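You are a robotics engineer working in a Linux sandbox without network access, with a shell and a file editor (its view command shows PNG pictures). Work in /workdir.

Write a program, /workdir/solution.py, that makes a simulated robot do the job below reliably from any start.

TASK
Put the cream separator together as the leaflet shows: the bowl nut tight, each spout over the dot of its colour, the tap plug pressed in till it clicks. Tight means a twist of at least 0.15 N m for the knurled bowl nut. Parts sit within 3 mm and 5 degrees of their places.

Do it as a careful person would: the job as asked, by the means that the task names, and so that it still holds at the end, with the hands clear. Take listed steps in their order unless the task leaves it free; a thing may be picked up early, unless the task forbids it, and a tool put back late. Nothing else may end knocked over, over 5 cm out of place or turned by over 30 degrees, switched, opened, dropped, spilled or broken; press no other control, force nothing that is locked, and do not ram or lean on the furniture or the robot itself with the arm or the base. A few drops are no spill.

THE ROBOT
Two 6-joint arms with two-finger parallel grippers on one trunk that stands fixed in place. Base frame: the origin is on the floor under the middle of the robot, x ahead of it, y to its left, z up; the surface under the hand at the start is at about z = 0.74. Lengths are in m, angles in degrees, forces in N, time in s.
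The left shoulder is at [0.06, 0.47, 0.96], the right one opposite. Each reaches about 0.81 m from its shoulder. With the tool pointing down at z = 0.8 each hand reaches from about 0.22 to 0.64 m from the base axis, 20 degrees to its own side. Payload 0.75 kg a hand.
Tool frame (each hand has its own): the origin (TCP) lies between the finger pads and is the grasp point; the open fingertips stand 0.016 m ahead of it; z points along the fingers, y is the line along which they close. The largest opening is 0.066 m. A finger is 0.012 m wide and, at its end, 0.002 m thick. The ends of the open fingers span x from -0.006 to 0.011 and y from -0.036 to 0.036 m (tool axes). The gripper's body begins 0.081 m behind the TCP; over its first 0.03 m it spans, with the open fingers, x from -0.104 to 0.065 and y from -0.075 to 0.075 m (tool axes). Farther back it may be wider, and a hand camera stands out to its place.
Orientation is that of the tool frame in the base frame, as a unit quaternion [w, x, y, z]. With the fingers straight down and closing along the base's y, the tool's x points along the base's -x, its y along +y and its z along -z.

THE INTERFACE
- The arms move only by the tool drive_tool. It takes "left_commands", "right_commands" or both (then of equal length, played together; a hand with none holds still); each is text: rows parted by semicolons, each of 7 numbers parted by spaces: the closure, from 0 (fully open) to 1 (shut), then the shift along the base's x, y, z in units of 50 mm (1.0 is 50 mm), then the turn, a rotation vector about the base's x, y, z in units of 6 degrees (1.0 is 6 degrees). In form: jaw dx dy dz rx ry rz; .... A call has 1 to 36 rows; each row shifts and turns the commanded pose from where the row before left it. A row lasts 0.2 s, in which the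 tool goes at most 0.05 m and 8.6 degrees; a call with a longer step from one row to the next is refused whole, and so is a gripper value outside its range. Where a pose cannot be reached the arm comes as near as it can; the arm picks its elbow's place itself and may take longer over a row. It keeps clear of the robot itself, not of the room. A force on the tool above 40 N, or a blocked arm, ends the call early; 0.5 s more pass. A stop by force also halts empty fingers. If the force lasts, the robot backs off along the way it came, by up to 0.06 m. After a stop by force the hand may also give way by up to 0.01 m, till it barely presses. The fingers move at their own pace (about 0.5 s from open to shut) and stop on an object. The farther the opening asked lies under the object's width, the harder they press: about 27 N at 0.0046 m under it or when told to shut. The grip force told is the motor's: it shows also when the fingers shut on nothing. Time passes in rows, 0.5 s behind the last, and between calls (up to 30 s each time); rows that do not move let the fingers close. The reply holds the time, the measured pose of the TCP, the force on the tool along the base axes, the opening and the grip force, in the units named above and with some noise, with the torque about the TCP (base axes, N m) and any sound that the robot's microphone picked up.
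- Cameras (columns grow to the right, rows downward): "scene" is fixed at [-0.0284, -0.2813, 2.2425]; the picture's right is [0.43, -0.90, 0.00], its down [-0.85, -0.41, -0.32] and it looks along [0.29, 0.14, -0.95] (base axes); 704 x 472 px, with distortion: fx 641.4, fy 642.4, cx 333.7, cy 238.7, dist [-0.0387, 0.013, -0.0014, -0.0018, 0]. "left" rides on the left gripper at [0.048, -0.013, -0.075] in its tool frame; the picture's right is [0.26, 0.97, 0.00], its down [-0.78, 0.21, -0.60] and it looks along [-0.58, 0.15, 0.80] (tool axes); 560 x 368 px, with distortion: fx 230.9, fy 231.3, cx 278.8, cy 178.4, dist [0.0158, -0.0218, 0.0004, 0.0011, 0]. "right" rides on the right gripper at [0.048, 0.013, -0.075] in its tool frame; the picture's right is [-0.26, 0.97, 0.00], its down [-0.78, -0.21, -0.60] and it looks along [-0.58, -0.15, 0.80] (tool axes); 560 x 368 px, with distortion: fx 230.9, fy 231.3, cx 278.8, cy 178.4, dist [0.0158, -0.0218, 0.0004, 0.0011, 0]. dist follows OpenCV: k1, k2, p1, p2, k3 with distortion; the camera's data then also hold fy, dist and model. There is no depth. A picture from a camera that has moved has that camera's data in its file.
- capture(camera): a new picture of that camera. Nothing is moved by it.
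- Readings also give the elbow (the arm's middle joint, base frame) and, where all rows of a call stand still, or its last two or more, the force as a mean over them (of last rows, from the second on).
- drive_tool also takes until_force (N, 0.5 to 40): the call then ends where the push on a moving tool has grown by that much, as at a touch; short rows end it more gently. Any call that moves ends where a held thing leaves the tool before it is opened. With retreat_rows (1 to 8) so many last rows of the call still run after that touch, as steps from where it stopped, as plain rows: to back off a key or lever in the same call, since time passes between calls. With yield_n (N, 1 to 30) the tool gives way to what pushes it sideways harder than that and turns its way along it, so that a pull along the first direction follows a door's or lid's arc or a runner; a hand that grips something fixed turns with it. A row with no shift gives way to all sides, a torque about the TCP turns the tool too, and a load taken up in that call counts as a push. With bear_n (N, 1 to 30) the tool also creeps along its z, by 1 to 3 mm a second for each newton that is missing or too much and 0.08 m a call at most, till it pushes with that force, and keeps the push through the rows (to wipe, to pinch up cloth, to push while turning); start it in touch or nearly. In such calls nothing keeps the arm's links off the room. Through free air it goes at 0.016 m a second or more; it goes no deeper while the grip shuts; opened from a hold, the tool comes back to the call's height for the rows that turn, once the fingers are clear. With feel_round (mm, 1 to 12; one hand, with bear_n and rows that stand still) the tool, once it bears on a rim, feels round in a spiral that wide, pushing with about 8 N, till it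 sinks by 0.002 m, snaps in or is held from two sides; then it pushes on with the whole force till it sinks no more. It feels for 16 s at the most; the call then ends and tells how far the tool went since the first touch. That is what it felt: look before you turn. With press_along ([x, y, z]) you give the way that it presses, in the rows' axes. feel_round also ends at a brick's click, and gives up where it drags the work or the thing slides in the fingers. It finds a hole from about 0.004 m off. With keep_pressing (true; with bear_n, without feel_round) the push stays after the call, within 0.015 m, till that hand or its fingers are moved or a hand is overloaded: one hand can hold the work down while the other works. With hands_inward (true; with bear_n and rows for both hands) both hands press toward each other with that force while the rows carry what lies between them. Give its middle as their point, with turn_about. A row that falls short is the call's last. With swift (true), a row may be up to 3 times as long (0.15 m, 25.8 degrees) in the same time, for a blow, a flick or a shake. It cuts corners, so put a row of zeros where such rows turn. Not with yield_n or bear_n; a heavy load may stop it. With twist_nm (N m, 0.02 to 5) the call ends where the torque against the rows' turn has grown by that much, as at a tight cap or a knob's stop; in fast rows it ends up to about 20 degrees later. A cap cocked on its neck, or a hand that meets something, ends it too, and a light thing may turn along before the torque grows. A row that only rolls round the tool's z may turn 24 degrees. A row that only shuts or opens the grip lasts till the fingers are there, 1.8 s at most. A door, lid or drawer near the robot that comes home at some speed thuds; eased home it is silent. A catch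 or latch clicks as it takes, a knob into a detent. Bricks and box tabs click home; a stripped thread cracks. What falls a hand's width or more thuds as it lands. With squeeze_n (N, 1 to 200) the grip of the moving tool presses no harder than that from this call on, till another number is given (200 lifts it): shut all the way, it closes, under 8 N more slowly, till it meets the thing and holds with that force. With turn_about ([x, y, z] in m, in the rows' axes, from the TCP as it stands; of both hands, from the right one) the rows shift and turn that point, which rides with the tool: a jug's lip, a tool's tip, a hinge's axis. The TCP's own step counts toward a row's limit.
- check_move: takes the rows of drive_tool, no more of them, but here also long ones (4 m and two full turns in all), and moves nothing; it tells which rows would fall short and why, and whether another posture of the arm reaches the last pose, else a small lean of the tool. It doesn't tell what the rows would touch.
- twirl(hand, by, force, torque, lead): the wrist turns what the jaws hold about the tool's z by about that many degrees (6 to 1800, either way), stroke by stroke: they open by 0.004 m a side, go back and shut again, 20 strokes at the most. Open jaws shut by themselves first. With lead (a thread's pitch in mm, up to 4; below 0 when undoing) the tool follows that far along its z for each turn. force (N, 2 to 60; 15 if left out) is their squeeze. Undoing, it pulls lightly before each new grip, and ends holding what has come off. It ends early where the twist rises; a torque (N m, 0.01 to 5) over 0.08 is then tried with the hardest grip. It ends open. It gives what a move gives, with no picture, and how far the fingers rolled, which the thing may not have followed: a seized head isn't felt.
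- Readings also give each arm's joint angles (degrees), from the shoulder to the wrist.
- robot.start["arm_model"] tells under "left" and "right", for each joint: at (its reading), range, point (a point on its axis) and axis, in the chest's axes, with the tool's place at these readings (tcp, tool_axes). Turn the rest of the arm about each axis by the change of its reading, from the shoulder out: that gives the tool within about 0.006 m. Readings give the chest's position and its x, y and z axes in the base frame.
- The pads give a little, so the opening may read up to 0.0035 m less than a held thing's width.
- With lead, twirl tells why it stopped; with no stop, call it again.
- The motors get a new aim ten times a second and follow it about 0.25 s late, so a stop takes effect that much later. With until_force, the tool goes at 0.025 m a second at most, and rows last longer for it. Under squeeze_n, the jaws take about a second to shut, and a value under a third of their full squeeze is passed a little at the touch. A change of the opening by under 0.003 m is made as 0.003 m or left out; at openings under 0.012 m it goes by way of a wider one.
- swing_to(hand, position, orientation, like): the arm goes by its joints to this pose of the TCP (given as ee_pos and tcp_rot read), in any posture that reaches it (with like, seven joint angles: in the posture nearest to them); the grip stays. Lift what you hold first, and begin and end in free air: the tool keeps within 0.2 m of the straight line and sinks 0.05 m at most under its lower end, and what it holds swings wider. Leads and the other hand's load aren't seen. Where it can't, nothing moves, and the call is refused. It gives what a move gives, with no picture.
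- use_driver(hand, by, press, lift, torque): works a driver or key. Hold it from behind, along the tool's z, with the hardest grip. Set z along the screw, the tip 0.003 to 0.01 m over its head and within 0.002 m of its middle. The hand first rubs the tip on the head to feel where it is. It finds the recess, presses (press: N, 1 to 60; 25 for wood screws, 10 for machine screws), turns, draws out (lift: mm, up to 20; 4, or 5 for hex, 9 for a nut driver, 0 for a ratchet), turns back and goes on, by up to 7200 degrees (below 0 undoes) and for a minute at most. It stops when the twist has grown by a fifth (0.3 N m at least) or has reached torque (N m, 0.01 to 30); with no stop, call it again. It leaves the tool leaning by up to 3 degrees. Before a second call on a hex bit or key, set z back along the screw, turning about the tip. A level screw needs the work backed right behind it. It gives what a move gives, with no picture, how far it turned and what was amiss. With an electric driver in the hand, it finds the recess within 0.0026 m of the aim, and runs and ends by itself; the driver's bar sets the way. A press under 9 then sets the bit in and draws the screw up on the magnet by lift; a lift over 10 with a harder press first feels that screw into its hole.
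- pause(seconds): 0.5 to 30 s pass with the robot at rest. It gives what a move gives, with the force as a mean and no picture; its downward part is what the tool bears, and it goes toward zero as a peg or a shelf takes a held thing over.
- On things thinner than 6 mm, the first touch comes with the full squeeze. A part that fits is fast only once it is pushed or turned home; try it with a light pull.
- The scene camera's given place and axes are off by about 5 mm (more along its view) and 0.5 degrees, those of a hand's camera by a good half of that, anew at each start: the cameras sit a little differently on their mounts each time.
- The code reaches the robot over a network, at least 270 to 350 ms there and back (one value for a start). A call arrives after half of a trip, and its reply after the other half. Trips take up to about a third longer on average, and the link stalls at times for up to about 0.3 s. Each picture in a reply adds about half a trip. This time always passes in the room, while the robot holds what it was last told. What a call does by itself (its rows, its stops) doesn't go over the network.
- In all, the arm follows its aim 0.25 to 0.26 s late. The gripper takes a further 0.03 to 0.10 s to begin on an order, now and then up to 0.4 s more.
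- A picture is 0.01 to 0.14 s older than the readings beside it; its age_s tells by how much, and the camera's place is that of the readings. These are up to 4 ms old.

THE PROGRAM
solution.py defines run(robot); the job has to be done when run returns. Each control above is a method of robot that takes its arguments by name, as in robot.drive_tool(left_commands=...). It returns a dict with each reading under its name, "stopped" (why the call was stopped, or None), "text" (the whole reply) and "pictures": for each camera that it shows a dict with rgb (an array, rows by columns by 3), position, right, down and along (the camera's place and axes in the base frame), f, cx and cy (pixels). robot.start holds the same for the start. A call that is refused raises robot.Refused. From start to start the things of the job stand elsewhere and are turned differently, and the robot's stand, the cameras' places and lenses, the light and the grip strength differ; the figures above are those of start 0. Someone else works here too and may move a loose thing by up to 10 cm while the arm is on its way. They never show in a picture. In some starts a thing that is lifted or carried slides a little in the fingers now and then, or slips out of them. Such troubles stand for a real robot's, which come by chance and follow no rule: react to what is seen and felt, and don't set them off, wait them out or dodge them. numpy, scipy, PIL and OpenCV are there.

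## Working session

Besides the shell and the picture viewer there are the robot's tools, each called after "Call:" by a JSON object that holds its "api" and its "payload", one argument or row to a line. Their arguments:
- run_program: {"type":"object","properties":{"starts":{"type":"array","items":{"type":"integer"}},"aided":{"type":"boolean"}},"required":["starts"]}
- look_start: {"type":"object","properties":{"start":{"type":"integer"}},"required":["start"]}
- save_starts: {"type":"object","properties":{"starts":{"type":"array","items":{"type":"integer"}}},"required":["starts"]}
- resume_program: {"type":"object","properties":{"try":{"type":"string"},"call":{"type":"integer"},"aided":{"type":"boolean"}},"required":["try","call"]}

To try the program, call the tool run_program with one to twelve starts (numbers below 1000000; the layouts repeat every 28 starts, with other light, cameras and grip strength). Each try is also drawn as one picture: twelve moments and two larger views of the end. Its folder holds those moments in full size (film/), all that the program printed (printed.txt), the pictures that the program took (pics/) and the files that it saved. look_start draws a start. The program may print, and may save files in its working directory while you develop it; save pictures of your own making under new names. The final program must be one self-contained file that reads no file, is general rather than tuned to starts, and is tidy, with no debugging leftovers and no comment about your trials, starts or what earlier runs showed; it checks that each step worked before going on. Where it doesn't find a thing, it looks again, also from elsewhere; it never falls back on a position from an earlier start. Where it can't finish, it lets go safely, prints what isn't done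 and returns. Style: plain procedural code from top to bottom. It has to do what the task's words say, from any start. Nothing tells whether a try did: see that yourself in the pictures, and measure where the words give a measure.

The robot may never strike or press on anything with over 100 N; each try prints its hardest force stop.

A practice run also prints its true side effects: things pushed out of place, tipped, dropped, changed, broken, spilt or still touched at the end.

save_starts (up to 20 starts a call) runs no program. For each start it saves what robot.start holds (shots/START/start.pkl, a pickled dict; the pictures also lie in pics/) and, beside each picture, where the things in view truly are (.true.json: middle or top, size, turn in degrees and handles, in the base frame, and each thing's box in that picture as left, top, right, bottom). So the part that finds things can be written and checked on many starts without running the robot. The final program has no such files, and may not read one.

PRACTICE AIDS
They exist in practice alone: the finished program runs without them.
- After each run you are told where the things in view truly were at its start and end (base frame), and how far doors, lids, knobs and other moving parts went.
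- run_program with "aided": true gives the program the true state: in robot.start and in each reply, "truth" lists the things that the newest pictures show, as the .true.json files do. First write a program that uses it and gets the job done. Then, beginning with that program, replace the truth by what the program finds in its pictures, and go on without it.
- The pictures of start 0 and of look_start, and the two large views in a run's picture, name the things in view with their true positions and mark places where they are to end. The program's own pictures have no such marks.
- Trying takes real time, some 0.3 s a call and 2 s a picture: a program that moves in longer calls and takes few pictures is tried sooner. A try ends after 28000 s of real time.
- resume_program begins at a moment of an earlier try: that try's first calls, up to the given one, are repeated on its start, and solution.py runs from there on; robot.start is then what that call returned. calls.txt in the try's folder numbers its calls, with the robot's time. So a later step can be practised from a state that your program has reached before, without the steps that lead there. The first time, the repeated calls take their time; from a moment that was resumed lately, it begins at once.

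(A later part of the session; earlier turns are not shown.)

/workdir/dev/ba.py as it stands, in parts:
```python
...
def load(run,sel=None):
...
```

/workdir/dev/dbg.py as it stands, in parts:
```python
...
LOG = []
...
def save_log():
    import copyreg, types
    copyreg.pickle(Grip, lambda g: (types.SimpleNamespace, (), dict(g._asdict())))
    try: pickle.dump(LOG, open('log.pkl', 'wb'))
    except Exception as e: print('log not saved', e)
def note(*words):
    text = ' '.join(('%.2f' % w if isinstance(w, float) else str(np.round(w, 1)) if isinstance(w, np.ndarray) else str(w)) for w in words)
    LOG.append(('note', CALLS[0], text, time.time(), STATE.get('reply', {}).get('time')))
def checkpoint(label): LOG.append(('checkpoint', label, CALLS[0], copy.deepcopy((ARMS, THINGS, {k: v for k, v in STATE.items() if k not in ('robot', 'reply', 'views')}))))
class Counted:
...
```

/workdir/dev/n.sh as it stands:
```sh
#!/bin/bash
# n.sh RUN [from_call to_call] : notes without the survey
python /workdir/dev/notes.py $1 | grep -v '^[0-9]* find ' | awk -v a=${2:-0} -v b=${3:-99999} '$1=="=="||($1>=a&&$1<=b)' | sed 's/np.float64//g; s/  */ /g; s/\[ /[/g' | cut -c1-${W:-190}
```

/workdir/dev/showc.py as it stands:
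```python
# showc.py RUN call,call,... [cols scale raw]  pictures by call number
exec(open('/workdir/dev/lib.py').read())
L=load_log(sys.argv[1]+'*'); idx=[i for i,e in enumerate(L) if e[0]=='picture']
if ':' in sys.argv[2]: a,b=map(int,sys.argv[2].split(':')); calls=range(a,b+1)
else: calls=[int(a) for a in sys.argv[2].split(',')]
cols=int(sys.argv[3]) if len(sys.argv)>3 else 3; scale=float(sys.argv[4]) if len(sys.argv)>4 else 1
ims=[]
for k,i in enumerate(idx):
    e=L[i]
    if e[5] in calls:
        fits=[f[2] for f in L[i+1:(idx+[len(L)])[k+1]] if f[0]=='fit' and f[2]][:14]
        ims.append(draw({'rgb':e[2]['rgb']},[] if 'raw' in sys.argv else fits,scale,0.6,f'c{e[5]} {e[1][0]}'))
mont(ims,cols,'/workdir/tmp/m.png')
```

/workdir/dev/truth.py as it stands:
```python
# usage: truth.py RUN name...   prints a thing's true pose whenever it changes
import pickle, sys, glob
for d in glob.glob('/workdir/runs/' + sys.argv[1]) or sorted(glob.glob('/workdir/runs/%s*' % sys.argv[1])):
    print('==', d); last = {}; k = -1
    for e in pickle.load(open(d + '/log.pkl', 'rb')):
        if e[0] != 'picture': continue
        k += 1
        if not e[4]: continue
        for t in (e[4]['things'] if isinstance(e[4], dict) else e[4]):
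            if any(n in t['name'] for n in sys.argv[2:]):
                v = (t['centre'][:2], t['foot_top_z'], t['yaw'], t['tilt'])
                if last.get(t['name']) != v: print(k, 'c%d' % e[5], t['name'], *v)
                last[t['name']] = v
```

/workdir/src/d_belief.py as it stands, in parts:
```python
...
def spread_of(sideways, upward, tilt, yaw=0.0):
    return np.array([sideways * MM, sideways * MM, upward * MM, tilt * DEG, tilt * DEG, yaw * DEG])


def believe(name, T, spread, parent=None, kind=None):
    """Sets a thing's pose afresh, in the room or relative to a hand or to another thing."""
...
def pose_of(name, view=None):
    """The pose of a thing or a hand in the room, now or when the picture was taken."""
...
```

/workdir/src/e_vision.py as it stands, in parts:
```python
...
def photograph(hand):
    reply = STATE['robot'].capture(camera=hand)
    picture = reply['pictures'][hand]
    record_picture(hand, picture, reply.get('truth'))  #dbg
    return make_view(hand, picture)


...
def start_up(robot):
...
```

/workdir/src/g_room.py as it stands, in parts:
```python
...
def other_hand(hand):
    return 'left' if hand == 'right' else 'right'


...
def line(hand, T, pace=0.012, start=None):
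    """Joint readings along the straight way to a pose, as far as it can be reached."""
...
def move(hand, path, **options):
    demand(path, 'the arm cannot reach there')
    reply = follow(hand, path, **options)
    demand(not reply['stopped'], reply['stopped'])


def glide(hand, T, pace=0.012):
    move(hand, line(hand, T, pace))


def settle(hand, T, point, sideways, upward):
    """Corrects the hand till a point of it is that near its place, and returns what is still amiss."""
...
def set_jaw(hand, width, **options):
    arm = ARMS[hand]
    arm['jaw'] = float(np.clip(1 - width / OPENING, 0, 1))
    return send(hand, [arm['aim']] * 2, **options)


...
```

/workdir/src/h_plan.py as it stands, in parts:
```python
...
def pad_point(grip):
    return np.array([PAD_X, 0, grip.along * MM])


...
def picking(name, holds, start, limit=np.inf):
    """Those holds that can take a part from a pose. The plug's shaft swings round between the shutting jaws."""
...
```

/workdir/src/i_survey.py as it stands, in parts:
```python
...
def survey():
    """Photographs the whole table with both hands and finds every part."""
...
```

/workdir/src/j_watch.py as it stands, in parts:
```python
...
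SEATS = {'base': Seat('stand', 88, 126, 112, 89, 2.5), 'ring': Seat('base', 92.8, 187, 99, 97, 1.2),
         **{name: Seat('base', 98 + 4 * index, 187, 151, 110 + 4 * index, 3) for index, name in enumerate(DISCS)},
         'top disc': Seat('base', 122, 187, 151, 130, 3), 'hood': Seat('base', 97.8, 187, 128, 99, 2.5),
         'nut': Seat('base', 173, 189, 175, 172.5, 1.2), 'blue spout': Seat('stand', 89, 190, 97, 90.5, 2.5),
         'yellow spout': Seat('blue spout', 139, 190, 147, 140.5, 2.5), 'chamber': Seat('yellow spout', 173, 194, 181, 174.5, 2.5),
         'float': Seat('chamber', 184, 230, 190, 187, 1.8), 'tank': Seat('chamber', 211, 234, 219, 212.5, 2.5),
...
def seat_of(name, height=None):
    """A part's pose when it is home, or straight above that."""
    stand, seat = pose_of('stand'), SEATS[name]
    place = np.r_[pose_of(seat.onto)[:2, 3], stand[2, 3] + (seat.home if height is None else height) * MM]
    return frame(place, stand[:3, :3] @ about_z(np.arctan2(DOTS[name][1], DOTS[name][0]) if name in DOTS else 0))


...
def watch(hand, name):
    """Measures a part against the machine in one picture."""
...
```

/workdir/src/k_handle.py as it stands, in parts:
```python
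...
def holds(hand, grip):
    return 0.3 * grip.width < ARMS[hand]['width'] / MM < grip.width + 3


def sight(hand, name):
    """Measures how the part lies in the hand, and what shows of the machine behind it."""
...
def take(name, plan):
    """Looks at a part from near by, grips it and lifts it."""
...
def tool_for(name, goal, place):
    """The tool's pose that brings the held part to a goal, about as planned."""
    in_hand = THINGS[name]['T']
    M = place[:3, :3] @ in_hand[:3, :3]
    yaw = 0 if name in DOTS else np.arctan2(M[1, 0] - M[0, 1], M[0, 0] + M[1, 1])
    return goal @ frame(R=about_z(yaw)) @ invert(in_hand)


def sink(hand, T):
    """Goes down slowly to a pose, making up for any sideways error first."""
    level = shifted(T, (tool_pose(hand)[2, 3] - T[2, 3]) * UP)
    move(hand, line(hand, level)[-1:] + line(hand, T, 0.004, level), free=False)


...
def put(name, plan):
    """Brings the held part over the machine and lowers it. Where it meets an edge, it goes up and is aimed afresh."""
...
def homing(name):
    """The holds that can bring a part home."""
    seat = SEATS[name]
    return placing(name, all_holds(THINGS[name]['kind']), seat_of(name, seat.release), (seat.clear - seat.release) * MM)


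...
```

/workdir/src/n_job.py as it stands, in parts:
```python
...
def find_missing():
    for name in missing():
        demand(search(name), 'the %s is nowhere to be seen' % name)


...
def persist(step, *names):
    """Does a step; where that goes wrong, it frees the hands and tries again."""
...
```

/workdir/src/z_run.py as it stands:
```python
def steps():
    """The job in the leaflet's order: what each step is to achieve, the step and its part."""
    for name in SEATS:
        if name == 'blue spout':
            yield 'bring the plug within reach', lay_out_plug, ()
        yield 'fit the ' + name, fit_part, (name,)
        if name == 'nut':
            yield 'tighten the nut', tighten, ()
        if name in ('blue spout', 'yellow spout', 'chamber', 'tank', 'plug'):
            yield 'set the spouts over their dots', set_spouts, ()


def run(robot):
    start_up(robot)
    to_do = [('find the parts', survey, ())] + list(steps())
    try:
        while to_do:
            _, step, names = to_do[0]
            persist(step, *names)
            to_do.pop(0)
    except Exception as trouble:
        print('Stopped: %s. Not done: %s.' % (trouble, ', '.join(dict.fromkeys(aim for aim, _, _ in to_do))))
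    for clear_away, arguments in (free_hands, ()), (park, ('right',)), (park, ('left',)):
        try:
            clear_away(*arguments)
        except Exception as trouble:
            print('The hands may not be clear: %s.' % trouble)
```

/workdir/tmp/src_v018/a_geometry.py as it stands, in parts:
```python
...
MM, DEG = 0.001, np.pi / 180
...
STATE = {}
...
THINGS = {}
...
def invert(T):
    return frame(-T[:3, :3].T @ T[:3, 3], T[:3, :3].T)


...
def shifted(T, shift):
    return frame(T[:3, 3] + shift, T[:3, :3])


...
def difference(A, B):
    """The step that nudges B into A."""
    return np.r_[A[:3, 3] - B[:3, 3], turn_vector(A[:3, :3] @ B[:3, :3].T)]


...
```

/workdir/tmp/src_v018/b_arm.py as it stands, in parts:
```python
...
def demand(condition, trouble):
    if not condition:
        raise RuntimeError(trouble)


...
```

View /workdir/tmp/m.png

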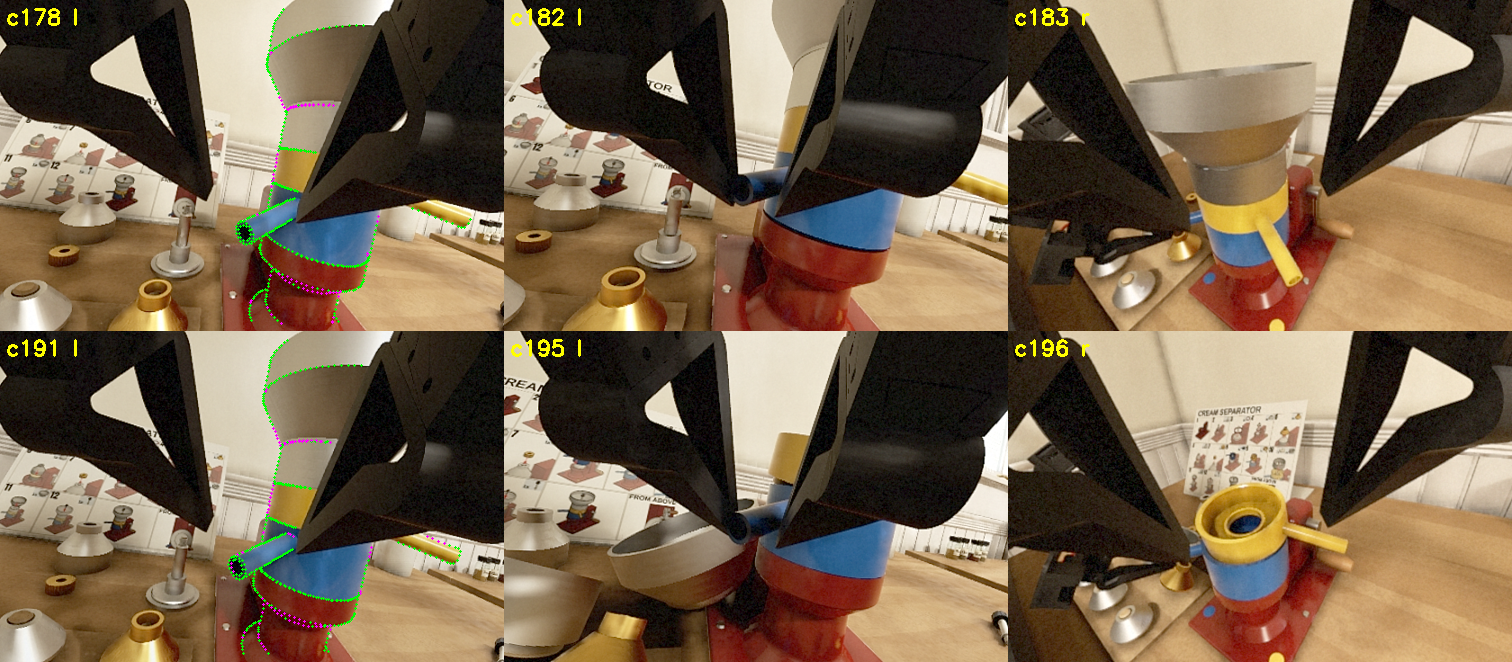

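```bash
cd /workdir; cat dev/build.sh dev/notes.py dev/sub.py; cat > tmp/exp1.py <<'E'
def yaws(src):
    t = src or []
    t = t['things'] if isinstance(t, dict) else t
    return {k: (x['yaw'], round((x['foot_top_z'][0] - z) * 1000), x['tilt']) for x in t for k, n, z in (('B', 'skim', .829), ('Y', 'cream spout', .879), ('C', 'chamber', .913)) if n in x['name']}
def pic_truth(): return yaws([e for e in LOG if e[0] == 'picture'][-1][4])
def rep_truth(): return yaws(STATE['reply'].get('truth'))
def run(robot):
    robot = Counted(robot)
    try:
        start_up(robot); survey()
        persist(fit_part, 'blue spout')
        name = 'yellow spout'
        for attempt in range(3):
            try:
                find_missing()
                plan = picking(name, homing(name), pose_of(name))[0]
                take(name, plan); break
            except RuntimeError as e: note('again', str(e))
        put(name, plan)
        checkpoint('held'); save_log()
        hand, grip, seat = plan['hand'], plan['grip'], SEATS[name]; watcher = other_hand(hand)
        over = lambda height: tool_for(name, seat_of(name, seat.home + height), plan['place'])
        kinds = {'A': (1.5, 0, 1), 'B': (4.5, 0, 1), 'C': (7.5, 0, 1), 'D': (-2, 0, 0), 'E': (4, 3, 0)}
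        rng = np.random.default_rng(int(abs(pose_of('stand')[1, 3]) * 1e6))
        for trial in range(40):
            kind = 'ABCDE'[trial % 5]; h, o, release = kinds[kind]
            glide(hand, over(12), 0.008)
            if trial % 5 in (1, 2, 3): sight(hand, name)
            watch(watcher, name); t0 = pic_truth()
            a = rng.uniform(0, 6.28)
            if h < 4: sink(hand, over(4))
            sink(hand, over(h))
            if o: move(hand, line(hand, shifted(over(h), o * MM * np.array([np.cos(a), np.sin(a), 0]))), free=False)
            r1 = rep_truth()
            if kind in 'ADE': STATE['robot'].pause(seconds=1.5)
            photograph(watcher); t1 = pic_truth(); t2 = None
            m = difference(pose_of(name), seat_of(name))[:3] / MM
            if release:
                in_hand = THINGS[name]['T']
                set_jaw(hand, grip.release * MM)
                photograph(watcher); t2 = pic_truth()
                if abs(t2.get('Y', (0, 0, 0))[1]) > 12: note('TRIAL', kind, m, t0, r1, t1, t2, 'EJECTED'); raise RuntimeError('ejected')
                T = seat_of(name) @ plan['pick']
                glide(hand, T, 0.008); settle(hand, T, pad_point(grip), 1.3 * MM, 1.3 * MM)
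                set_jaw(hand, 0)
                believe(name, invert(plan['pick']), spread_of(2, 2, 2, 2), hand)
                demand(holds(hand, grip), 'missed')
            note('TRIAL', kind, m, t0, r1, t1, t2)
            if trial % 10 == 9: save_log()
    except Exception as e:
        import traceback; note('CRASH', traceback.format_exc()); print(traceback.format_exc()[-300:])
    save_log()
E
(sed '/^def run(robot)/,$d' src/z_run.py; cat tmp/exp1.py) > tmp/main.py; dev/build.sh tmp/main.py
```

```text
#!/bin/bash
# dev build: modules + debugging helpers + the given main
cd /workdir; (cat src/a_geometry.py dev/dbg.py; for f in src/[b-y]_*.py; do cat $f; done; cat ${1:-src/z_run.py}) > solution.py; python -m py_compile solution.py
import pickle, sys, glob
for d in glob.glob('/workdir/runs/' + sys.argv[1]) or sorted(glob.glob('/workdir/runs/%s*' % sys.argv[1])):
    print('==', d)
    for e in pickle.load(open(d + '/log.pkl', 'rb')):
        if e[0] == 'note' and (len(sys.argv) < 3 or any(k in e[2] for k in sys.argv[2:])): print(e[1], e[2])
        if e[0] == 'checkpoint' and len(sys.argv) < 3: print(e[2], 'CHECKPOINT', e[1])
def sub(f, a, b):
    f = '/workdir/src/' + [x for x in sorted(__import__('os').listdir('/workdir/src')) if x.startswith(f + '_')][0]
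    s = open(f).read(); assert s.count(a) == 1, (f, s.count(a), a); open(f, 'w').write(s.replace(a, b))
def redef(f, name, text):
    """replaces a whole top-level function"""
    import re
    f = '/workdir/src/' + [x for x in sorted(__import__('os').listdir('/workdir/src')) if x.startswith(f + '_')][0]
    s = open(f).read(); m = re.search(r'^def %s\(.*?(?=^\S|\Z)' % name, s, re.S | re.M); assert m, name
    open(f, 'w').write(s[:m.start()] + (text.strip('\n') + '\n\n\n' if text.strip() else '') + s[m.end():])
```

Call:
{"api": "run_program", "payload": {
  "starts": [2,3,6,10,27,9],
  "aided": true
}}

```text
start 2: the program ran to its end; ended at 629 s after 424 calls; force stops 1, the hardest at 40 N; side effects: sep cream is still touched; picture: runs/022_start2/film.png
truly, at the start (base frame, m): bowl base middle [0.6, 0.119, 0.783], turned -73.0 degrees; sealing ring middle [0.286, 0.348, 0.76], turned -83.0 degrees; cone disc middle [0.298, 0.259, 0.772], turned -83.0 degrees; cone disc middle [0.309, 0.17, 0.772], turned -83.0 degrees; cone disc middle [0.32, 0.08, 0.772], turned -83.0 degrees; cone disc middle [0.376, 0.359, 0.772], turned -83.0 degrees; cone disc middle [0.387, 0.27, 0.772], turned -83.0 degrees; cone disc middle [0.398, 0.181, 0.772], turned -83.0 degrees; brass top disc middle [0.41, 0.092, 0.777], turned -83.0 degrees; bowl hood middle [0.553, 0.427, 0.773], turned -7.0 degrees; skim milk spout middle [0.353, -0.213, 0.769], turned -18.0 degrees; cream spout middle [0.289, -0.394, 0.761], turned -91.0 degrees; float chamber middle [0.692, -0.189, 0.763], turned 146.0 degrees; milk float middle [0.407, 0.471, 0.753], turned -121.0 degrees; milk tank middle [0.557, -0.503, 0.78], turned 143.0 degrees; knurled bowl nut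 middle [0.582, 0.221, 0.746], turned 167.0 degrees
truly, at the end (base frame, m): bowl base middle [0.6, 0.119, 0.783], turned -73.0 degrees; sealing ring middle [0.286, 0.348, 0.76], turned -83.0 degrees; cone disc middle [0.298, 0.259, 0.772], turned -83.0 degrees; cone disc middle [0.32, 0.08, 0.772], turned -83.0 degrees; cone disc middle [0.376, 0.359, 0.772], turned -83.0 degrees; cone disc middle [0.387, 0.27, 0.772], turned -83.0 degrees; brass top disc middle [0.41, 0.092, 0.777], turned -83.0 degrees; bowl hood middle [0.553, 0.427, 0.773], turned -7.0 degrees; skim milk spout middle [0.459, -0.019, 0.858], turned 84.0 degrees; cream spout middle [0.434, -0.074, 0.902], turned -135.0 degrees; float chamber middle [0.692, -0.189, 0.763], turned 146.0 degrees; milk float middle [0.407, 0.471, 0.753], turned -121.0 degrees; milk tank middle [0.557, -0.503, 0.78], turned 143.0 degrees; knurled bowl nut middle [0.582, 0.221, 0.746], turned 167.0 degrees; tap plug middle [0.521, -0.257, 0.75], turned -72.0 degrees; separator crank middle [0.58, -0.112, 0.792], turned to 0.0 degrees (shut 0.0, open 360.0)
truly, parts that move: separator crank turns from 0 (shut) to 360 (open) degrees: 0 at the start, 0 to 0 on the way, 0 at the end

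start 3: the program ran to its end; ended at 647 s after 422 calls; force stops 0; side effects: sep cream is still touched; picture: runs/022_start3/film.png
truly, at the start (base frame, m): bowl base middle [0.504, 0.04, 0.783], turned 14.0 degrees; sealing ring middle [0.304, 0.325, 0.76], turned -92.0 degrees; cone disc middle [0.301, 0.235, 0.772], turned -92.0 degrees; cone disc middle [0.297, 0.146, 0.772], turned -92.0 degrees; cone disc middle [0.294, 0.056, 0.772], turned -92.0 degrees; cone disc middle [0.394, 0.322, 0.772], turned -92.0 degrees; cone disc middle [0.391, 0.232, 0.772], turned -92.0 degrees; cone disc middle [0.387, 0.142, 0.772], turned -92.0 degrees; brass top disc middle [0.384, 0.052, 0.777], turned -92.0 degrees; bowl hood middle [0.516, 0.172, 0.773], turned -8.0 degrees; skim milk spout middle [0.331, -0.268, 0.769], turned -15.0 degrees; cream spout middle [0.273, -0.475, 0.761], turned -113.0 degrees; float chamber middle [0.576, -0.302, 0.763], turned -47.0 degrees; milk float middle [0.519, 0.269, 0.753], turned 5.0 degrees; milk tank middle [0.513, -0.475, 0.78], turned 2.0 degrees; knurled bowl nut middle [0.469, 0.368, 0.746], turned 89.0 degrees
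truly, at the end (base frame, m): bowl base middle [0.504, 0.04, 0.783], turned 14.0 degrees; sealing ring middle [0.304, 0.325, 0.76], turned -92.0 degrees; cone disc middle [0.301, 0.235, 0.772], turned -92.0 degrees; cone disc middle [0.297, 0.146, 0.772], turned -92.0 degrees; cone disc middle [0.294, 0.056, 0.772], turned -92.0 degrees; cone disc middle [0.391, 0.232, 0.772], turned -92.0 degrees; cone disc middle [0.387, 0.142, 0.772], turned -92.0 degrees; brass top disc middle [0.384, 0.052, 0.777], turned -92.0 degrees; bowl hood middle [0.516, 0.172, 0.773], turned -8.0 degrees; skim milk spout middle [0.376, -0.087, 0.858], turned 156.0 degrees; cream spout middle [0.391, -0.128, 0.902], turned -118.0 degrees; float chamber middle [0.576, -0.302, 0.763], turned -47.0 degrees; milk tank middle [0.513, -0.475, 0.78], turned 2.0 degrees; tap plug middle [0.37, -0.018, 0.754], turned 53.0 degrees; tap stand middle [0.26, -0.1, 0.75], turned -90.0 degrees; separator crank middle [0.53, -0.162, 0.792], turned to 0.0 degrees (shut 0.0, open 360.0)
truly, parts that move: separator crank turns from 0 (shut) to 360 (open) degrees: 0 at the start, 0 to 0 on the way, 0 at the end

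start 6: the program ran to its end; ended at 620 s after 411 calls; force stops 0; side effects: sep cream is still touched; picture: runs/022_start6/film.png
truly, at the start (base frame, m): bowl base middle [0.5, 0.087, 0.783], turned 22.0 degrees; sealing ring middle [0.282, 0.358, 0.76], turned -90.0 degrees; cone disc middle [0.283, 0.268, 0.772], turned -90.0 degrees; cone disc middle [0.284, 0.178, 0.772], turned -90.0 degrees; cone disc middle [0.284, 0.088, 0.772], turned -90.0 degrees; cone disc middle [0.372, 0.359, 0.772], turned -90.0 degrees; cone disc middle [0.373, 0.269, 0.772], turned -90.0 degrees; cone disc middle [0.374, 0.179, 0.772], turned -90.0 degrees; brass top disc middle [0.374, 0.089, 0.777], turned -90.0 degrees; bowl hood middle [0.562, 0.235, 0.773], turned -83.0 degrees; skim milk spout middle [0.356, -0.206, 0.769], turned 5.0 degrees; cream spout middle [0.279, -0.408, 0.761], turned -76.0 degrees; float chamber middle [0.625, -0.203, 0.763], turned 1.0 degrees; milk float middle [0.453, 0.506, 0.753], turned -143.0 degrees; milk tank middle [0.529, -0.426, 0.78], turned -69.0 degrees; knurled bowl nut middle [0.488, 0.221, 0.746], turned 2.0 degrees
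truly, at the end (base frame, m): bowl base middle [0.5, 0.087, 0.783], turned 22.0 degrees; sealing ring middle [0.282, 0.358, 0.76], turned -90.0 degrees; cone disc middle [0.283, 0.268, 0.772], turned -90.0 degrees; cone disc middle [0.284, 0.178, 0.772], turned -90.0 degrees; cone disc middle [0.284, 0.088, 0.772], turned -90.0 degrees; cone disc middle [0.372, 0.359, 0.772], turned -90.0 degrees; cone disc middle [0.373, 0.269, 0.772], turned -90.0 degrees; cone disc middle [0.374, 0.179, 0.772], turned -90.0 degrees; brass top disc middle [0.374, 0.089, 0.777], turned -90.0 degrees; bowl hood middle [0.562, 0.235, 0.773], turned -83.0 degrees; skim milk spout middle [0.401, -0.018, 0.858], turned 97.0 degrees; cream spout middle [0.374, -0.052, 0.901], turned -173.0 degrees; float chamber middle [0.625, -0.203, 0.763], turned 1.0 degrees; milk float middle [0.453, 0.506, 0.753], turned -143.0 degrees; milk tank middle [0.529, -0.426, 0.78], turned -69.0 degrees; knurled bowl nut middle [0.488, 0.221, 0.746], turned 2.0 degrees

start 10: the program ran to its end; ended at 623 s after 418 calls; force stops 1, the hardest at 40 N; side effects: sep cream is still touched; picture: runs/022_start10/film.png
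truly, at the start (base frame, m): bowl base middle [0.539, 0.072, 0.783], turned -109.0 degrees; sealing ring middle [0.278, 0.357, 0.76], turned -94.0 degrees; cone disc middle [0.272, 0.267, 0.772], turned -94.0 degrees; cone disc middle [0.267, 0.177, 0.772], turned -94.0 degrees; cone disc middle [0.261, 0.087, 0.772], turned -94.0 degrees; cone disc middle [0.368, 0.351, 0.772], turned -94.0 degrees; cone disc middle [0.362, 0.261, 0.772], turned -94.0 degrees; cone disc middle [0.357, 0.172, 0.772], turned -94.0 degrees; brass top disc middle [0.351, 0.082, 0.777], turned -94.0 degrees; bowl hood middle [0.482, 0.22, 0.773], turned -103.0 degrees; skim milk spout middle [0.339, -0.26, 0.769], turned 9.0 degrees; cream spout middle [0.314, -0.451, 0.761], turned -127.0 degrees; float chamber middle [0.566, -0.297, 0.763], turned -33.0 degrees; milk float middle [0.505, 0.343, 0.753], turned -166.0 degrees; milk tank middle [0.537, -0.529, 0.78], turned -21.0 degrees; knurled bowl nut middle [0.562, 0.169, 0.746], turned -26.0 degrees
truly, at the end (base frame, m): bowl base middle [0.539, 0.072, 0.783], turned -109.0 degrees; sealing ring middle [0.278, 0.357, 0.76], turned -94.0 degrees; cone disc middle [0.272, 0.267, 0.772], turned -94.0 degrees; cone disc middle [0.267, 0.177, 0.772], turned -94.0 degrees; cone disc middle [0.261, 0.087, 0.772], turned -94.0 degrees; cone disc middle [0.368, 0.351, 0.772], turned -94.0 degrees; cone disc middle [0.362, 0.261, 0.772], turned -94.0 degrees; cone disc middle [0.357, 0.172, 0.772], turned -94.0 degrees; brass top disc middle [0.351, 0.082, 0.777], turned -94.0 degrees; bowl hood middle [0.482, 0.22, 0.773], turned -103.0 degrees; skim milk spout middle [0.372, -0.104, 0.858], turned -173.0 degrees; cream spout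 middle [0.372, -0.096, 0.902], turned 172.0 degrees; float chamber middle [0.566, -0.297, 0.763], turned -33.0 degrees; milk float middle [0.505, 0.343, 0.753], turned -166.0 degrees; milk tank middle [0.537, -0.529, 0.78], turned -21.0 degrees; knurled bowl nut middle [0.562, 0.169, 0.746], turned -26.0 degrees

start 27: the program ran to its end; ended at 633 s after 410 calls; force stops 0; side effects: sep cream is still touched; sep cream does not stay where it was left; picture: runs/022_start27/film.png
truly, at the start (base frame, m): bowl base middle [0.472, 0.028, 0.783], turned -88.0 degrees; sealing ring middle [0.227, 0.258, 0.76], turned -87.0 degrees; cone disc middle [0.233, 0.168, 0.772], turned -87.0 degrees; cone disc middle [0.238, 0.079, 0.772], turned -87.0 degrees; cone disc middle [0.244, -0.011, 0.772], turned -87.0 degrees; cone disc middle [0.317, 0.264, 0.772], turned -87.0 degrees; cone disc middle [0.323, 0.174, 0.772], turned -87.0 degrees; cone disc middle [0.328, 0.084, 0.772], turned -87.0 degrees; brass top disc middle [0.333, -0.006, 0.777], turned -87.0 degrees; bowl hood middle [0.446, 0.165, 0.773], turned 74.0 degrees; skim milk spout middle [0.362, -0.288, 0.769], turned -167.0 degrees; cream spout middle [0.262, -0.496, 0.761], turned 74.0 degrees; float chamber middle [0.548, -0.336, 0.763], turned -133.0 degrees; milk float middle [0.445, 0.358, 0.753], turned 75.0 degrees; milk tank middle [0.527, -0.538, 0.78], turned -108.0 degrees; knurled bowl nut middle [0.497, 0.259, 0.746], turned -17.0 degrees
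truly, at the end (base frame, m): bowl base middle [0.472, 0.028, 0.783], turned -88.0 degrees; sealing ring middle [0.227, 0.258, 0.76], turned -87.0 degrees; cone disc middle [0.233, 0.168, 0.772], turned -87.0 degrees; cone disc middle [0.238, 0.079, 0.772], turned -87.0 degrees; cone disc middle [0.244, -0.011, 0.772], turned -87.0 degrees; cone disc middle [0.317, 0.264, 0.772], turned -87.0 degrees; cone disc middle [0.323, 0.174, 0.772], turned -87.0 degrees; cone disc middle [0.328, 0.084, 0.772], turned -87.0 degrees; brass top disc middle [0.333, -0.006, 0.777], turned -87.0 degrees; bowl hood middle [0.446, 0.165, 0.773], turned 74.0 degrees; skim milk spout middle [0.397, -0.119, 0.858], turned 104.0 degrees; cream spout middle [0.386, -0.177, 0.907], turned -120.0 degrees; float chamber middle [0.548, -0.336, 0.763], turned -133.0 degrees; milk float middle [0.445, 0.358, 0.753], turned 75.0 degrees; milk tank middle [0.527, -0.538, 0.78], turned -108.0 degrees; knurled bowl nut middle [0.497, 0.259, 0.746], turned -17.0 degrees

start 9: the program ran to its end; ended at 267 s after 134 calls; force stops 1, the hardest at 87 N; side effects: sep cream is still touched; picture: runs/022_start9/film.png
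truly, at the start (base frame, m): bowl base middle [0.556, 0.081, 0.783], turned 172.0 degrees; sealing ring middle [0.341, 0.417, 0.76], turned -110.0 degrees; cone disc middle [0.311, 0.332, 0.772], turned -110.0 degrees; cone disc middle [0.281, 0.247, 0.772], turned -110.0 degrees; cone disc middle [0.251, 0.162, 0.772], turned -110.0 degrees; cone disc middle [0.426, 0.386, 0.772], turned -110.0 degrees; cone disc middle [0.396, 0.302, 0.772], turned -110.0 degrees; cone disc middle [0.366, 0.217, 0.772], turned -110.0 degrees; brass top disc middle [0.335, 0.132, 0.777], turned -110.0 degrees; bowl hood middle [0.538, 0.191, 0.773], turned 85.0 degrees; skim milk spout middle [0.362, -0.223, 0.769], turned -2.0 degrees; cream spout middle [0.292, -0.363, 0.761], turned 3.0 degrees; float chamber middle [0.664, -0.255, 0.763], turned 167.0 degrees; milk float middle [0.557, 0.418, 0.753], turned 165.0 degrees; milk tank middle [0.521, -0.501, 0.78], turned 92.0 degrees; knurled bowl nut middle [0.573, 0.323, 0.746], turned 117.0 degrees
truly, at the end (base frame, m): bowl base middle [0.556, 0.081, 0.783], turned 172.0 degrees; sealing ring middle [0.341, 0.417, 0.76], turned -110.0 degrees; cone disc middle [0.311, 0.332, 0.772], turned -110.0 degrees; cone disc middle [0.281, 0.247, 0.772], turned -110.0 degrees; cone disc middle [0.251, 0.162, 0.772], turned -110.0 degrees; cone disc middle [0.426, 0.386, 0.772], turned -110.0 degrees; cone disc middle [0.396, 0.302, 0.772], turned -110.0 degrees; cone disc middle [0.366, 0.217, 0.772], turned -110.0 degrees; brass top disc middle [0.335, 0.132, 0.777], turned -110.0 degrees; bowl hood middle [0.538, 0.191, 0.773], turned 85.0 degrees; skim milk spout middle [0.395, -0.019, 0.858], turned 108.0 degrees; cream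 spout middle [0.39, -0.072, 0.914], turned -129.0 degrees; float chamber middle [0.664, -0.255, 0.763], turned 167.0 degrees; milk float middle [0.557, 0.418, 0.753], turned 165.0 degrees; milk tank middle [0.521, -0.501, 0.78], turned 92.0 degrees; tap plug middle [0.281, 0.011, 0.75], turned -6.0 degrees
fit_part blue spout a part is no longer where it was
    ~~~~~~^^^^^^^^^^^^^^^^^^^^^^^^^^^^^^^^^^^^^^^^
  File "solution.py", line 176, in demand
    raise RuntimeError(trouble)
RuntimeError: stopped in row 3 (right hand): the force on the tool passed its limit at 87 N (the readings are from after the stop); the commanded pose is now the measured one
```

```bash
cd /workdir; python - <<'E'
import pickle, glob, re
for d in sorted(glob.glob('/workdir/runs/022_*')):
    print(d)
    for e in pickle.load(open(d+'/log.pkl','rb')):
        if e[0]=='note' and e[2].startswith('TRIAL'):
            t=e[2]; ds=[eval(x) for x in re.findall(r'\{[^}]*\}',t)]
            B=[x.get('B',(None,))[0] for x in ds]; Y=[x.get('Y') for x in ds]
            jump = len(set(b for b in B if b is not None))>1
            if jump or (len(ds)>3 and (Y[-1][1]!=0 or Y[-1][2]>0)): print(' ',e[1],t[6:t.index('{')].replace('  ',' '),B,[y and (int(y[0]),y[1],y[2]) for y in Y])
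        if e[0]=='reply' and e[1].get('stopped'): print('  STOP', e[1]['time'], e[1]['stopped'][:90], e[1]['right_contact_force'], e[1].get('heard'))
E
```

```text
/workdir/runs/022_start10
  124 A [0.5 0.5 0.9]  [135.0, 135.0, 135.0, 137.0] [(-141, 11, 1), (-141, 0, 0), (-141, 0, 0), (-141, 0, 0)]
  STOP 253.4 stopped in row 2 (right hand): the force on the tool passed its limit at 40 N (the reading [-0.7, 0.4, -0.8] None
  213 A [ 0.1 -0.2 1.9]  [149.0, 151.0, 151.0, 151.0] [(-156, 9, 0), (-157, 0, 0), (-156, 0, 0), (-156, 0, 0)]
  222 B [-1.2 0.2 5.5]  [152.0, 151.0, 151.0, 151.0] [(-156, 12, 0), (-156, 3, 0), (-156, 3, 0), (-156, 0, 0)]
  285 E [-1.4 -1.4 4. ]  [144.0, 144.0, 147.0] [(-165, 8, 1), (-165, 3, 0), (-166, 3, 0)]
  296 A [0.1 0. 2.4]  [147.0, 147.0, 147.0, 151.0] [(-165, 14, 0), (-165, 1, 0), (-165, 0, 0), (-165, 0, 0)]
  366 D [0.5 1. 1.6]  [146.0, 147.0, 147.0] [(-177, 11, 1), (-178, 0, 0), (-178, 0, 0)]
  372 E [-1.2 -1.7 4.2]  [147.0, 146.0, 146.0] [(-178, 9, 0), (-179, 1, 0), (-179, 2, 0)]
  385 A [ 0.1 -1.4 2.5]  [146.0, 146.0, 150.0, 150.0] [(-178, 11, 0), (-179, 0, 1), (-178, 0, 1), (-178, 0, 0)]
  405 C [-1.6 -0.8 7.2]  [154.0, 154.0, 154.0, -179.0] [(176, 11, 0), (175, 5, 0), (175, 5, 0), (175, 0, 0)]
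/workdir/runs/022_start2
  84 A [-0.2 0.6 2.9]  [124.0, 124.0, 124.0, 120.0] [(-132, 9, 0), (-131, 0, 1), (-131, 0, 1), (-131, 0, 0)]
  116 E [1.2 1.5 2.3]  [113.0, 114.0, 114.0] [(-132, 11, 0), (-132, 0, 1), (-132, 0, 1)]
  159 E [-1.5 -1.4 4.1]  [101.0, 101.0, 122.0] [(-132, 8, 0), (-133, 3, 0), (-133, 1, 1)]
  170 A [-1.3 0.6 1.2]  [121.0, 113.0, 113.0, 113.0] [(-133, 11, 1), (-133, 0, 0), (-132, 0, 0), (-133, 0, 0)]
  214 A [0.1 0. 3. ]  [105.0, 105.0, 103.0, 103.0] [(-132, 9, 1), (-132, 1, 1), (-132, -1, 1), (-133, 0, 0)]
  245 E [-0.4 -0.1 2.2]  [101.0, 96.0, 95.0] [(-133, 10, 0), (-134, -1, 1), (-133, 0, 0)]
  256 A [-1.3 0.5 3. ]  [95.0, 95.0, 109.0, 109.0] [(-133, 10, 0), (-133, 1, 0), (-131, -3, 4), (-131, 0, 0)]
  275 C [-0.2 0.1 6.1]  [109.0, 109.0, 109.0, 110.0] [(-131, 10, 0), (-132, 3, 1), (-132, 3, 1), (-132, 0, 0)]
  282 D [1.5 0.6 1.4]  [109.0, 110.0, 114.0] [(-132, 10, 0), (-133, 0, 0), (-132, 0, 0)]
  288 E [ 1.5 -0.9 3.9]  [114.0, 84.0, 84.0] [(-133, 9, 0), (-132, 1, 0), (-132, 2, 0)]
  STOP 488.7 stopped in row 1 (right hand): the force on the tool passed its limit at 40 N (the reading [-4.7, -3.7, -1.5] None
  379 E [-1.3 0.8 2.2]  [83.0, 83.0, 82.0] [(-133, 9, 1), (-133, 0, 1), (-134, 0, 0)]
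  402 B [ 0.5 -0.  5.2]  [82.0, 82.0, 82.0, 83.0] [(-133, 11, 1), (-134, 3, 0), (-134, 3, 0), (-133, 0, 0)]
/workdir/runs/022_start27
  103 D [ 0.6 -0.3 0.5]  [125.0, 149.0, 149.0] [(-123, 12, 1), (-122, -1, 1), (-123, -1, 1)]
  109 E [-1.9 -0.5 2.7]  [149.0, 149.0, 148.0] [(-122, 11, 1), (-122, 2, 0), (-122, 2, 0)]
  195 E [ 1.3 -0.8 4.4]  [149.0, 149.0, 150.0] [(-118, 11, 0), (-118, 3, 0), (-118, 4, 0)]
  239 E [0.8 2.2 2.3]  [151.0, 152.0, 151.0] [(-118, 10, 0), (-119, 1, 1), (-119, 1, 1)]
  249 A [-0.8 -0.2 0.9]  [152.0, 151.0, 151.0, 147.0] [(-119, 10, 0), (-119, 0, 0), (-119, 0, 0), (-119, 0, 0)]
  281 E [1.7 1.1 4.5]  [133.0, 132.0, 132.0] [(-120, 9, 1), (-120, 4, 1), (-120, 4, 0)]
  410 E [-1.1 0.1 7.4]  [132.0, 106.0, 104.0] [(-119, 10, 0), (-120, 5, 1), (-120, 5, 1)]
/workdir/runs/022_start3
  86 A [-0.3 -0.6 2.1]  [125.0, 125.0, 126.0, 126.0] [(-121, 9, 1), (-121, 1, 1), (-121, 0, 1), (-121, 0, 0)]
  104 C [ 0.8 -1.6 7.9]  [126.0, 126.0, 126.0, 127.0] [(-119, 10, 0), (-119, 6, 1), (-119, 6, 1), (-118, 0, 0)]
  183 B [-0.4 0.2 4.3]  [143.0, 142.0, 142.0, 142.0] [(-119, 12, 0), (-120, 3, 0), (-120, 2, 0), (-120, 0, 0)]
  205 E [-1.4 1.8 4.7]  [143.0, 165.0, 165.0] [(-120, 11, 0), (-120, 2, 1), (-120, 2, 1)]
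  216 A [-0.4 -0.1 1.6]  [165.0, 135.0, 135.0, 135.0] [(-120, 10, 1), (-119, 0, 1), (-120, 0, 1), (-120, 0, 0)]
  243 D [0.9 0.7 1.9]  [134.0, 137.0, 137.0] [(-118, 8, 1), (-119, 0, 0), (-119, 0, 0)]
  260 A [-0.1 -0.1 1.6]  [136.0, 136.0, 136.0, 138.0] [(-119, 9, 0), (-119, 0, 0), (-119, 0, 0), (-120, 0, 0)]
  292 E [0.3 2.3 2.7]  [134.0, 134.0, 144.0] [(-118, 9, 0), (-118, 1, 0), (-119, 2, 0)]
  304 A [-0.2 -0.6 2.8]  [144.0, 144.0, 144.0, 138.0] [(-118, 10, 1), (-118, 1, 1), (-118, 0, 1), (-119, 0, 0)]
  330 D [0.5 0.7 1.3]  [138.0, 137.0, 137.0] [(-118, 10, 0), (-118, 0, 0), (-118, 0, 0)]
  336 E [-0.1 -0.6 4.3]  [137.0, 137.0, 154.0] [(-118, 11, 0), (-118, 3, 0), (-117, 2, 1)]
  389 A [-0.5 0.6 2.7]  [153.0, 152.0, 157.0, 157.0] [(-118, 10, 1), (-117, 1, 0), (-118, -2, 1), (-118, 0, 0)]
  422 E [2.4 0.4 2.3]  [157.0, 156.0, 156.0] [(-118, 10, 1), (-118, 0, 1), (-118, 1, 1)]
/workdir/runs/022_start6
  77 A [-0.9 0.2 1.3]  [125.0, 125.0, 121.0, 121.0] [(-131, 14, 0), (-131, 0, 0), (-131, 0, 0), (-131, 0, 0)]
  98 C [ 0.3 -0.1 6.8]  [120.0, 120.0, 120.0, 119.0] [(-132, 10, 0), (-132, 4, 1), (-132, 4, 1), (-133, 0, 0)]
  153 E [-1.5 2.2 3. ]  [118.0, 118.0, 116.0] [(-136, 10, 0), (-136, 1, 0), (-136, 1, 1)]
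  163 A [0.8 0.3 1.7]  [116.0, 116.0, 115.0, 115.0] [(-135, 8, 1), (-136, 0, 0), (-136, 0, 0), (-136, 0, 0)]
  206 A [-0.6 0.7 2.4]  [115.0, 115.0, 115.0, 117.0] [(-139, 11, 1), (-138, 1, 1), (-138, 0, 1), (-138, 0, 0)]
  339 A [-0.4 0.2 2.8]  [108.0, 108.0, 103.0, 98.0] [(-162, 10, 1), (-162, 1, 0), (-163, 0, 1), (-163, 0, 0)]
  405 D [1.3 1. 1.4]  [97.0, 98.0, 98.0] [(-173, 10, 1), (-172, 0, 0), (-172, 0, 0)]
  411 E [-0.2 1.1 2.1]  [98.0, 98.0, 97.0] [(-172, 11, 1), (-173, 0, 1), (-173, 0, 1)]
/workdir/runs/022_start9
  89 A [-0. -0.3 2.3]  [125.0, 125.0, 140.0, 140.0] [(-125, 9, 1), (-125, 0, 1), (-126, 1, 0), (-126, 0, 0)]
  123 E [ 0.9 -0.8 3.1]  [139.0, 139.0, 151.0] [(-125, 10, 0), (-125, 1, 1), (-122, 0, 1)]
  STOP 266.5 stopped in row 3 (right hand): the force on the tool passed its limit at 87 N (the reading [-2.5, -2.2, 1.7] None
```

```bash
cd /workdir; W=200 dev/n.sh 021_start2 186 212 | head -40; python dev/truth.py 021_start2 plug tank skim | grep -E 'c(19|20|21)[0-9] '; sed -n 198,209p runs/021_start2/calls.txt | tr '\n' ';'; python - <<'E'
import pickle, numpy as np
L=pickle.load(open('/workdir/runs/021_start2/log.pkl','rb'))
n=0
for e in L:
    if e[0]=='picture': n=e[5]
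    if e[0]=='reply' and 199<=n<=202:
        r=e[1]; h='right' if r['right_grip_force']>r['left_grip_force'] else 'left'; print(r['time'], h, (np.array(r[h+'_ee_pos'])*1000).round(1), r[h+'_joint angles'], r[h+'_contact_force'], r[h+'_wrist_torque'], r.get('heard'))
E
python dev/showc.py 021_start2 196:212 3 0.9
```

```text
== /workdir/runs/021_start2
186 take look plug 0.62 [-0.4 2.7 2.4 -0.5 -0.7 1.6]
188 closed [0.2 0.3 0.7] after [-0.4 0.1 0.8] width 22.60 30.70
190 sight plug 0.87 moved [1.9 -0.3 -2.2 0.1 0.7 -0.1] [None, None, None, None, None, None] w 22.60
193 sight plug 0.83 moved [-0.7 -0.1 1.1 -0.1 -0.5 -0. ] [None, None, None, None, None, 0.94] w 22.60
193 post left 5 6
195 watch l plug 0.50 [None, None, None, None, None, 0.78] [4.1 88.5 0.5 0. ] [4.4 89.2 0.7 0. ]
198 sight plug 0.76 moved [0.1 -0. -0.1 -0. 0.1 -0.1] [None, None, None, None, None, 0.82] w 22.60
199 watch l plug 0.53 [None, None, None, None, None, 0.78] [0.6 18.8 0.3 0. ] [0.3 19. 0.3 0. ]
200 down to 10.00 [0.4 0.1 12.2] [0.1, 1.8, 8.1]
201 down to 6.00 [-0.2 -0.6 6.3] [2.2, 2.3, 5.3]
202 watch l plug 0.58 [None, None, None, None, None, 0.76] [0.7 6.3 0.2 0. ] [0.9 6.8 0.4 0. ]
203 press 4 [3.4 2. 0.7 0. ] [-1.1 -1. -0. ] [-0.9, -0.1, 0.5] None 
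204 press 8 [4.2 1.7 0.8 0. ] [-1.3 -1.5 -0. ] [-1.9, -3.8, 0.2] None 
205 press 12 [6.1 -0.7 1.9 0. ] [-1.3 -2.3 -0. ] [-6.5, -8.6, -3.3] None snap
208 post left 2 7
210 inspect l plug 0.66 [None, None, 0.83, None, None, None] [3.8 0.7 1.5 0. ]
210 post right 1 7
212 inspect r plug 0.68 [None, 0.84, 0.79, None, None, None] [4.2 1.6 0.6 0. ]
212 TROUBLE fit_part ('plug',) it does not sit right 
78 c195 tap plug [0.457, -0.045] [1.051, 1.134] -144.0 2
79 c198 tap plug [0.456, -0.049] [0.981, 1.064] -144.0 1
80 c199 tap plug [0.456, -0.049] [0.981, 1.063] -144.0 1
81 c202 tap plug [0.455, -0.05] [0.969, 1.051] -144.0 1
82 c210 skim milk spout [0.442, -0.02] [0.829, 0.887] 115.0 0
82 c210 milk tank [0.453, -0.052] [0.951, 1.031] -114.0 0
82 c210 tap plug [0.453, -0.052] [0.963, 1.045] -146.0 0
198 429.1 s capture;199 429.6 s capture;200 432.4 s drive_tool;201 434.4 s drive_tool;202 434.7 s capture;203 436.8 s drive_tool;204 438.7 s drive_tool;205 440.5 s drive_tool;206 441.8 s drive_tool;207 443.2 s drive_tool;208 445.8 s drive_tool;209 449.1 s drive_tool;432.4 right [ 453.9  -50.8 1051.5] [47.8, 14.0, 0.0, 86.3, -5.6, 31.1, 1.4] [0.1, 1.8, 8.1] [-0.42, 0.29, -0.05] None
434.4 right [ 453.5  -51.  1045.7] [47.9, 14.2, 0.0, 87.0, -6.1, 30.6, 1.9] [2.2, 2.3, 5.3] [-0.25, 0.26, -0.02] None
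436.8 right [ 452.3  -52.1 1040.9] [47.8, 14.4, 0.0, 87.2, -5.7, 30.9, 1.7] [-0.9, -0.1, 0.5] [-0.14, 0.0, -0.05] None
438.7 right [ 452.2  -52.6 1040.7] [47.9, 14.4, 0.0, 87.1, -6.2, 31.3, 2.0] [-1.9, -3.8, 0.2] [0.34, -0.25, 0.05] None
440.5 right [ 452.4  -53.4 1038.3] [47.8, 14.7, 0.0, 86.6, -5.6, 32.5, 1.9] [-6.5, -8.6, -3.3] [0.44, -0.31, 0.04] snap
441.8 right [ 452.   -53.4 1038.5] [47.9, 14.7, 0.0, 86.5, -5.9, 32.8, 2.2] [0.1, -0.5, -1.5] [-0.13, 0.1, -0.03] None
443.2 left [ 424.2   53.8 1109.8] [43.8, 25.6, 0.0, 48.5, 14.2, 82.0, -36.9] [-4.5, 4.6, -1.4] [-0.05, -0.08, 0.04] None
445.8 left [ 424.3   53.8 1109.5] [43.8, 25.6, 0.0, 48.5, 14.2, 82.0, -36.9] [-3.6, 3.3, -1.0] [-0.07, -0.05, 0.04] None
449.1 right [ 425.   -78.4 1072.6] [48.3, 6.6, 0.0, 91.3, -5.8, 35.8, 2.1] [7.6, 9.2, 1.0] [0.21, -0.21, 0.01] None
```

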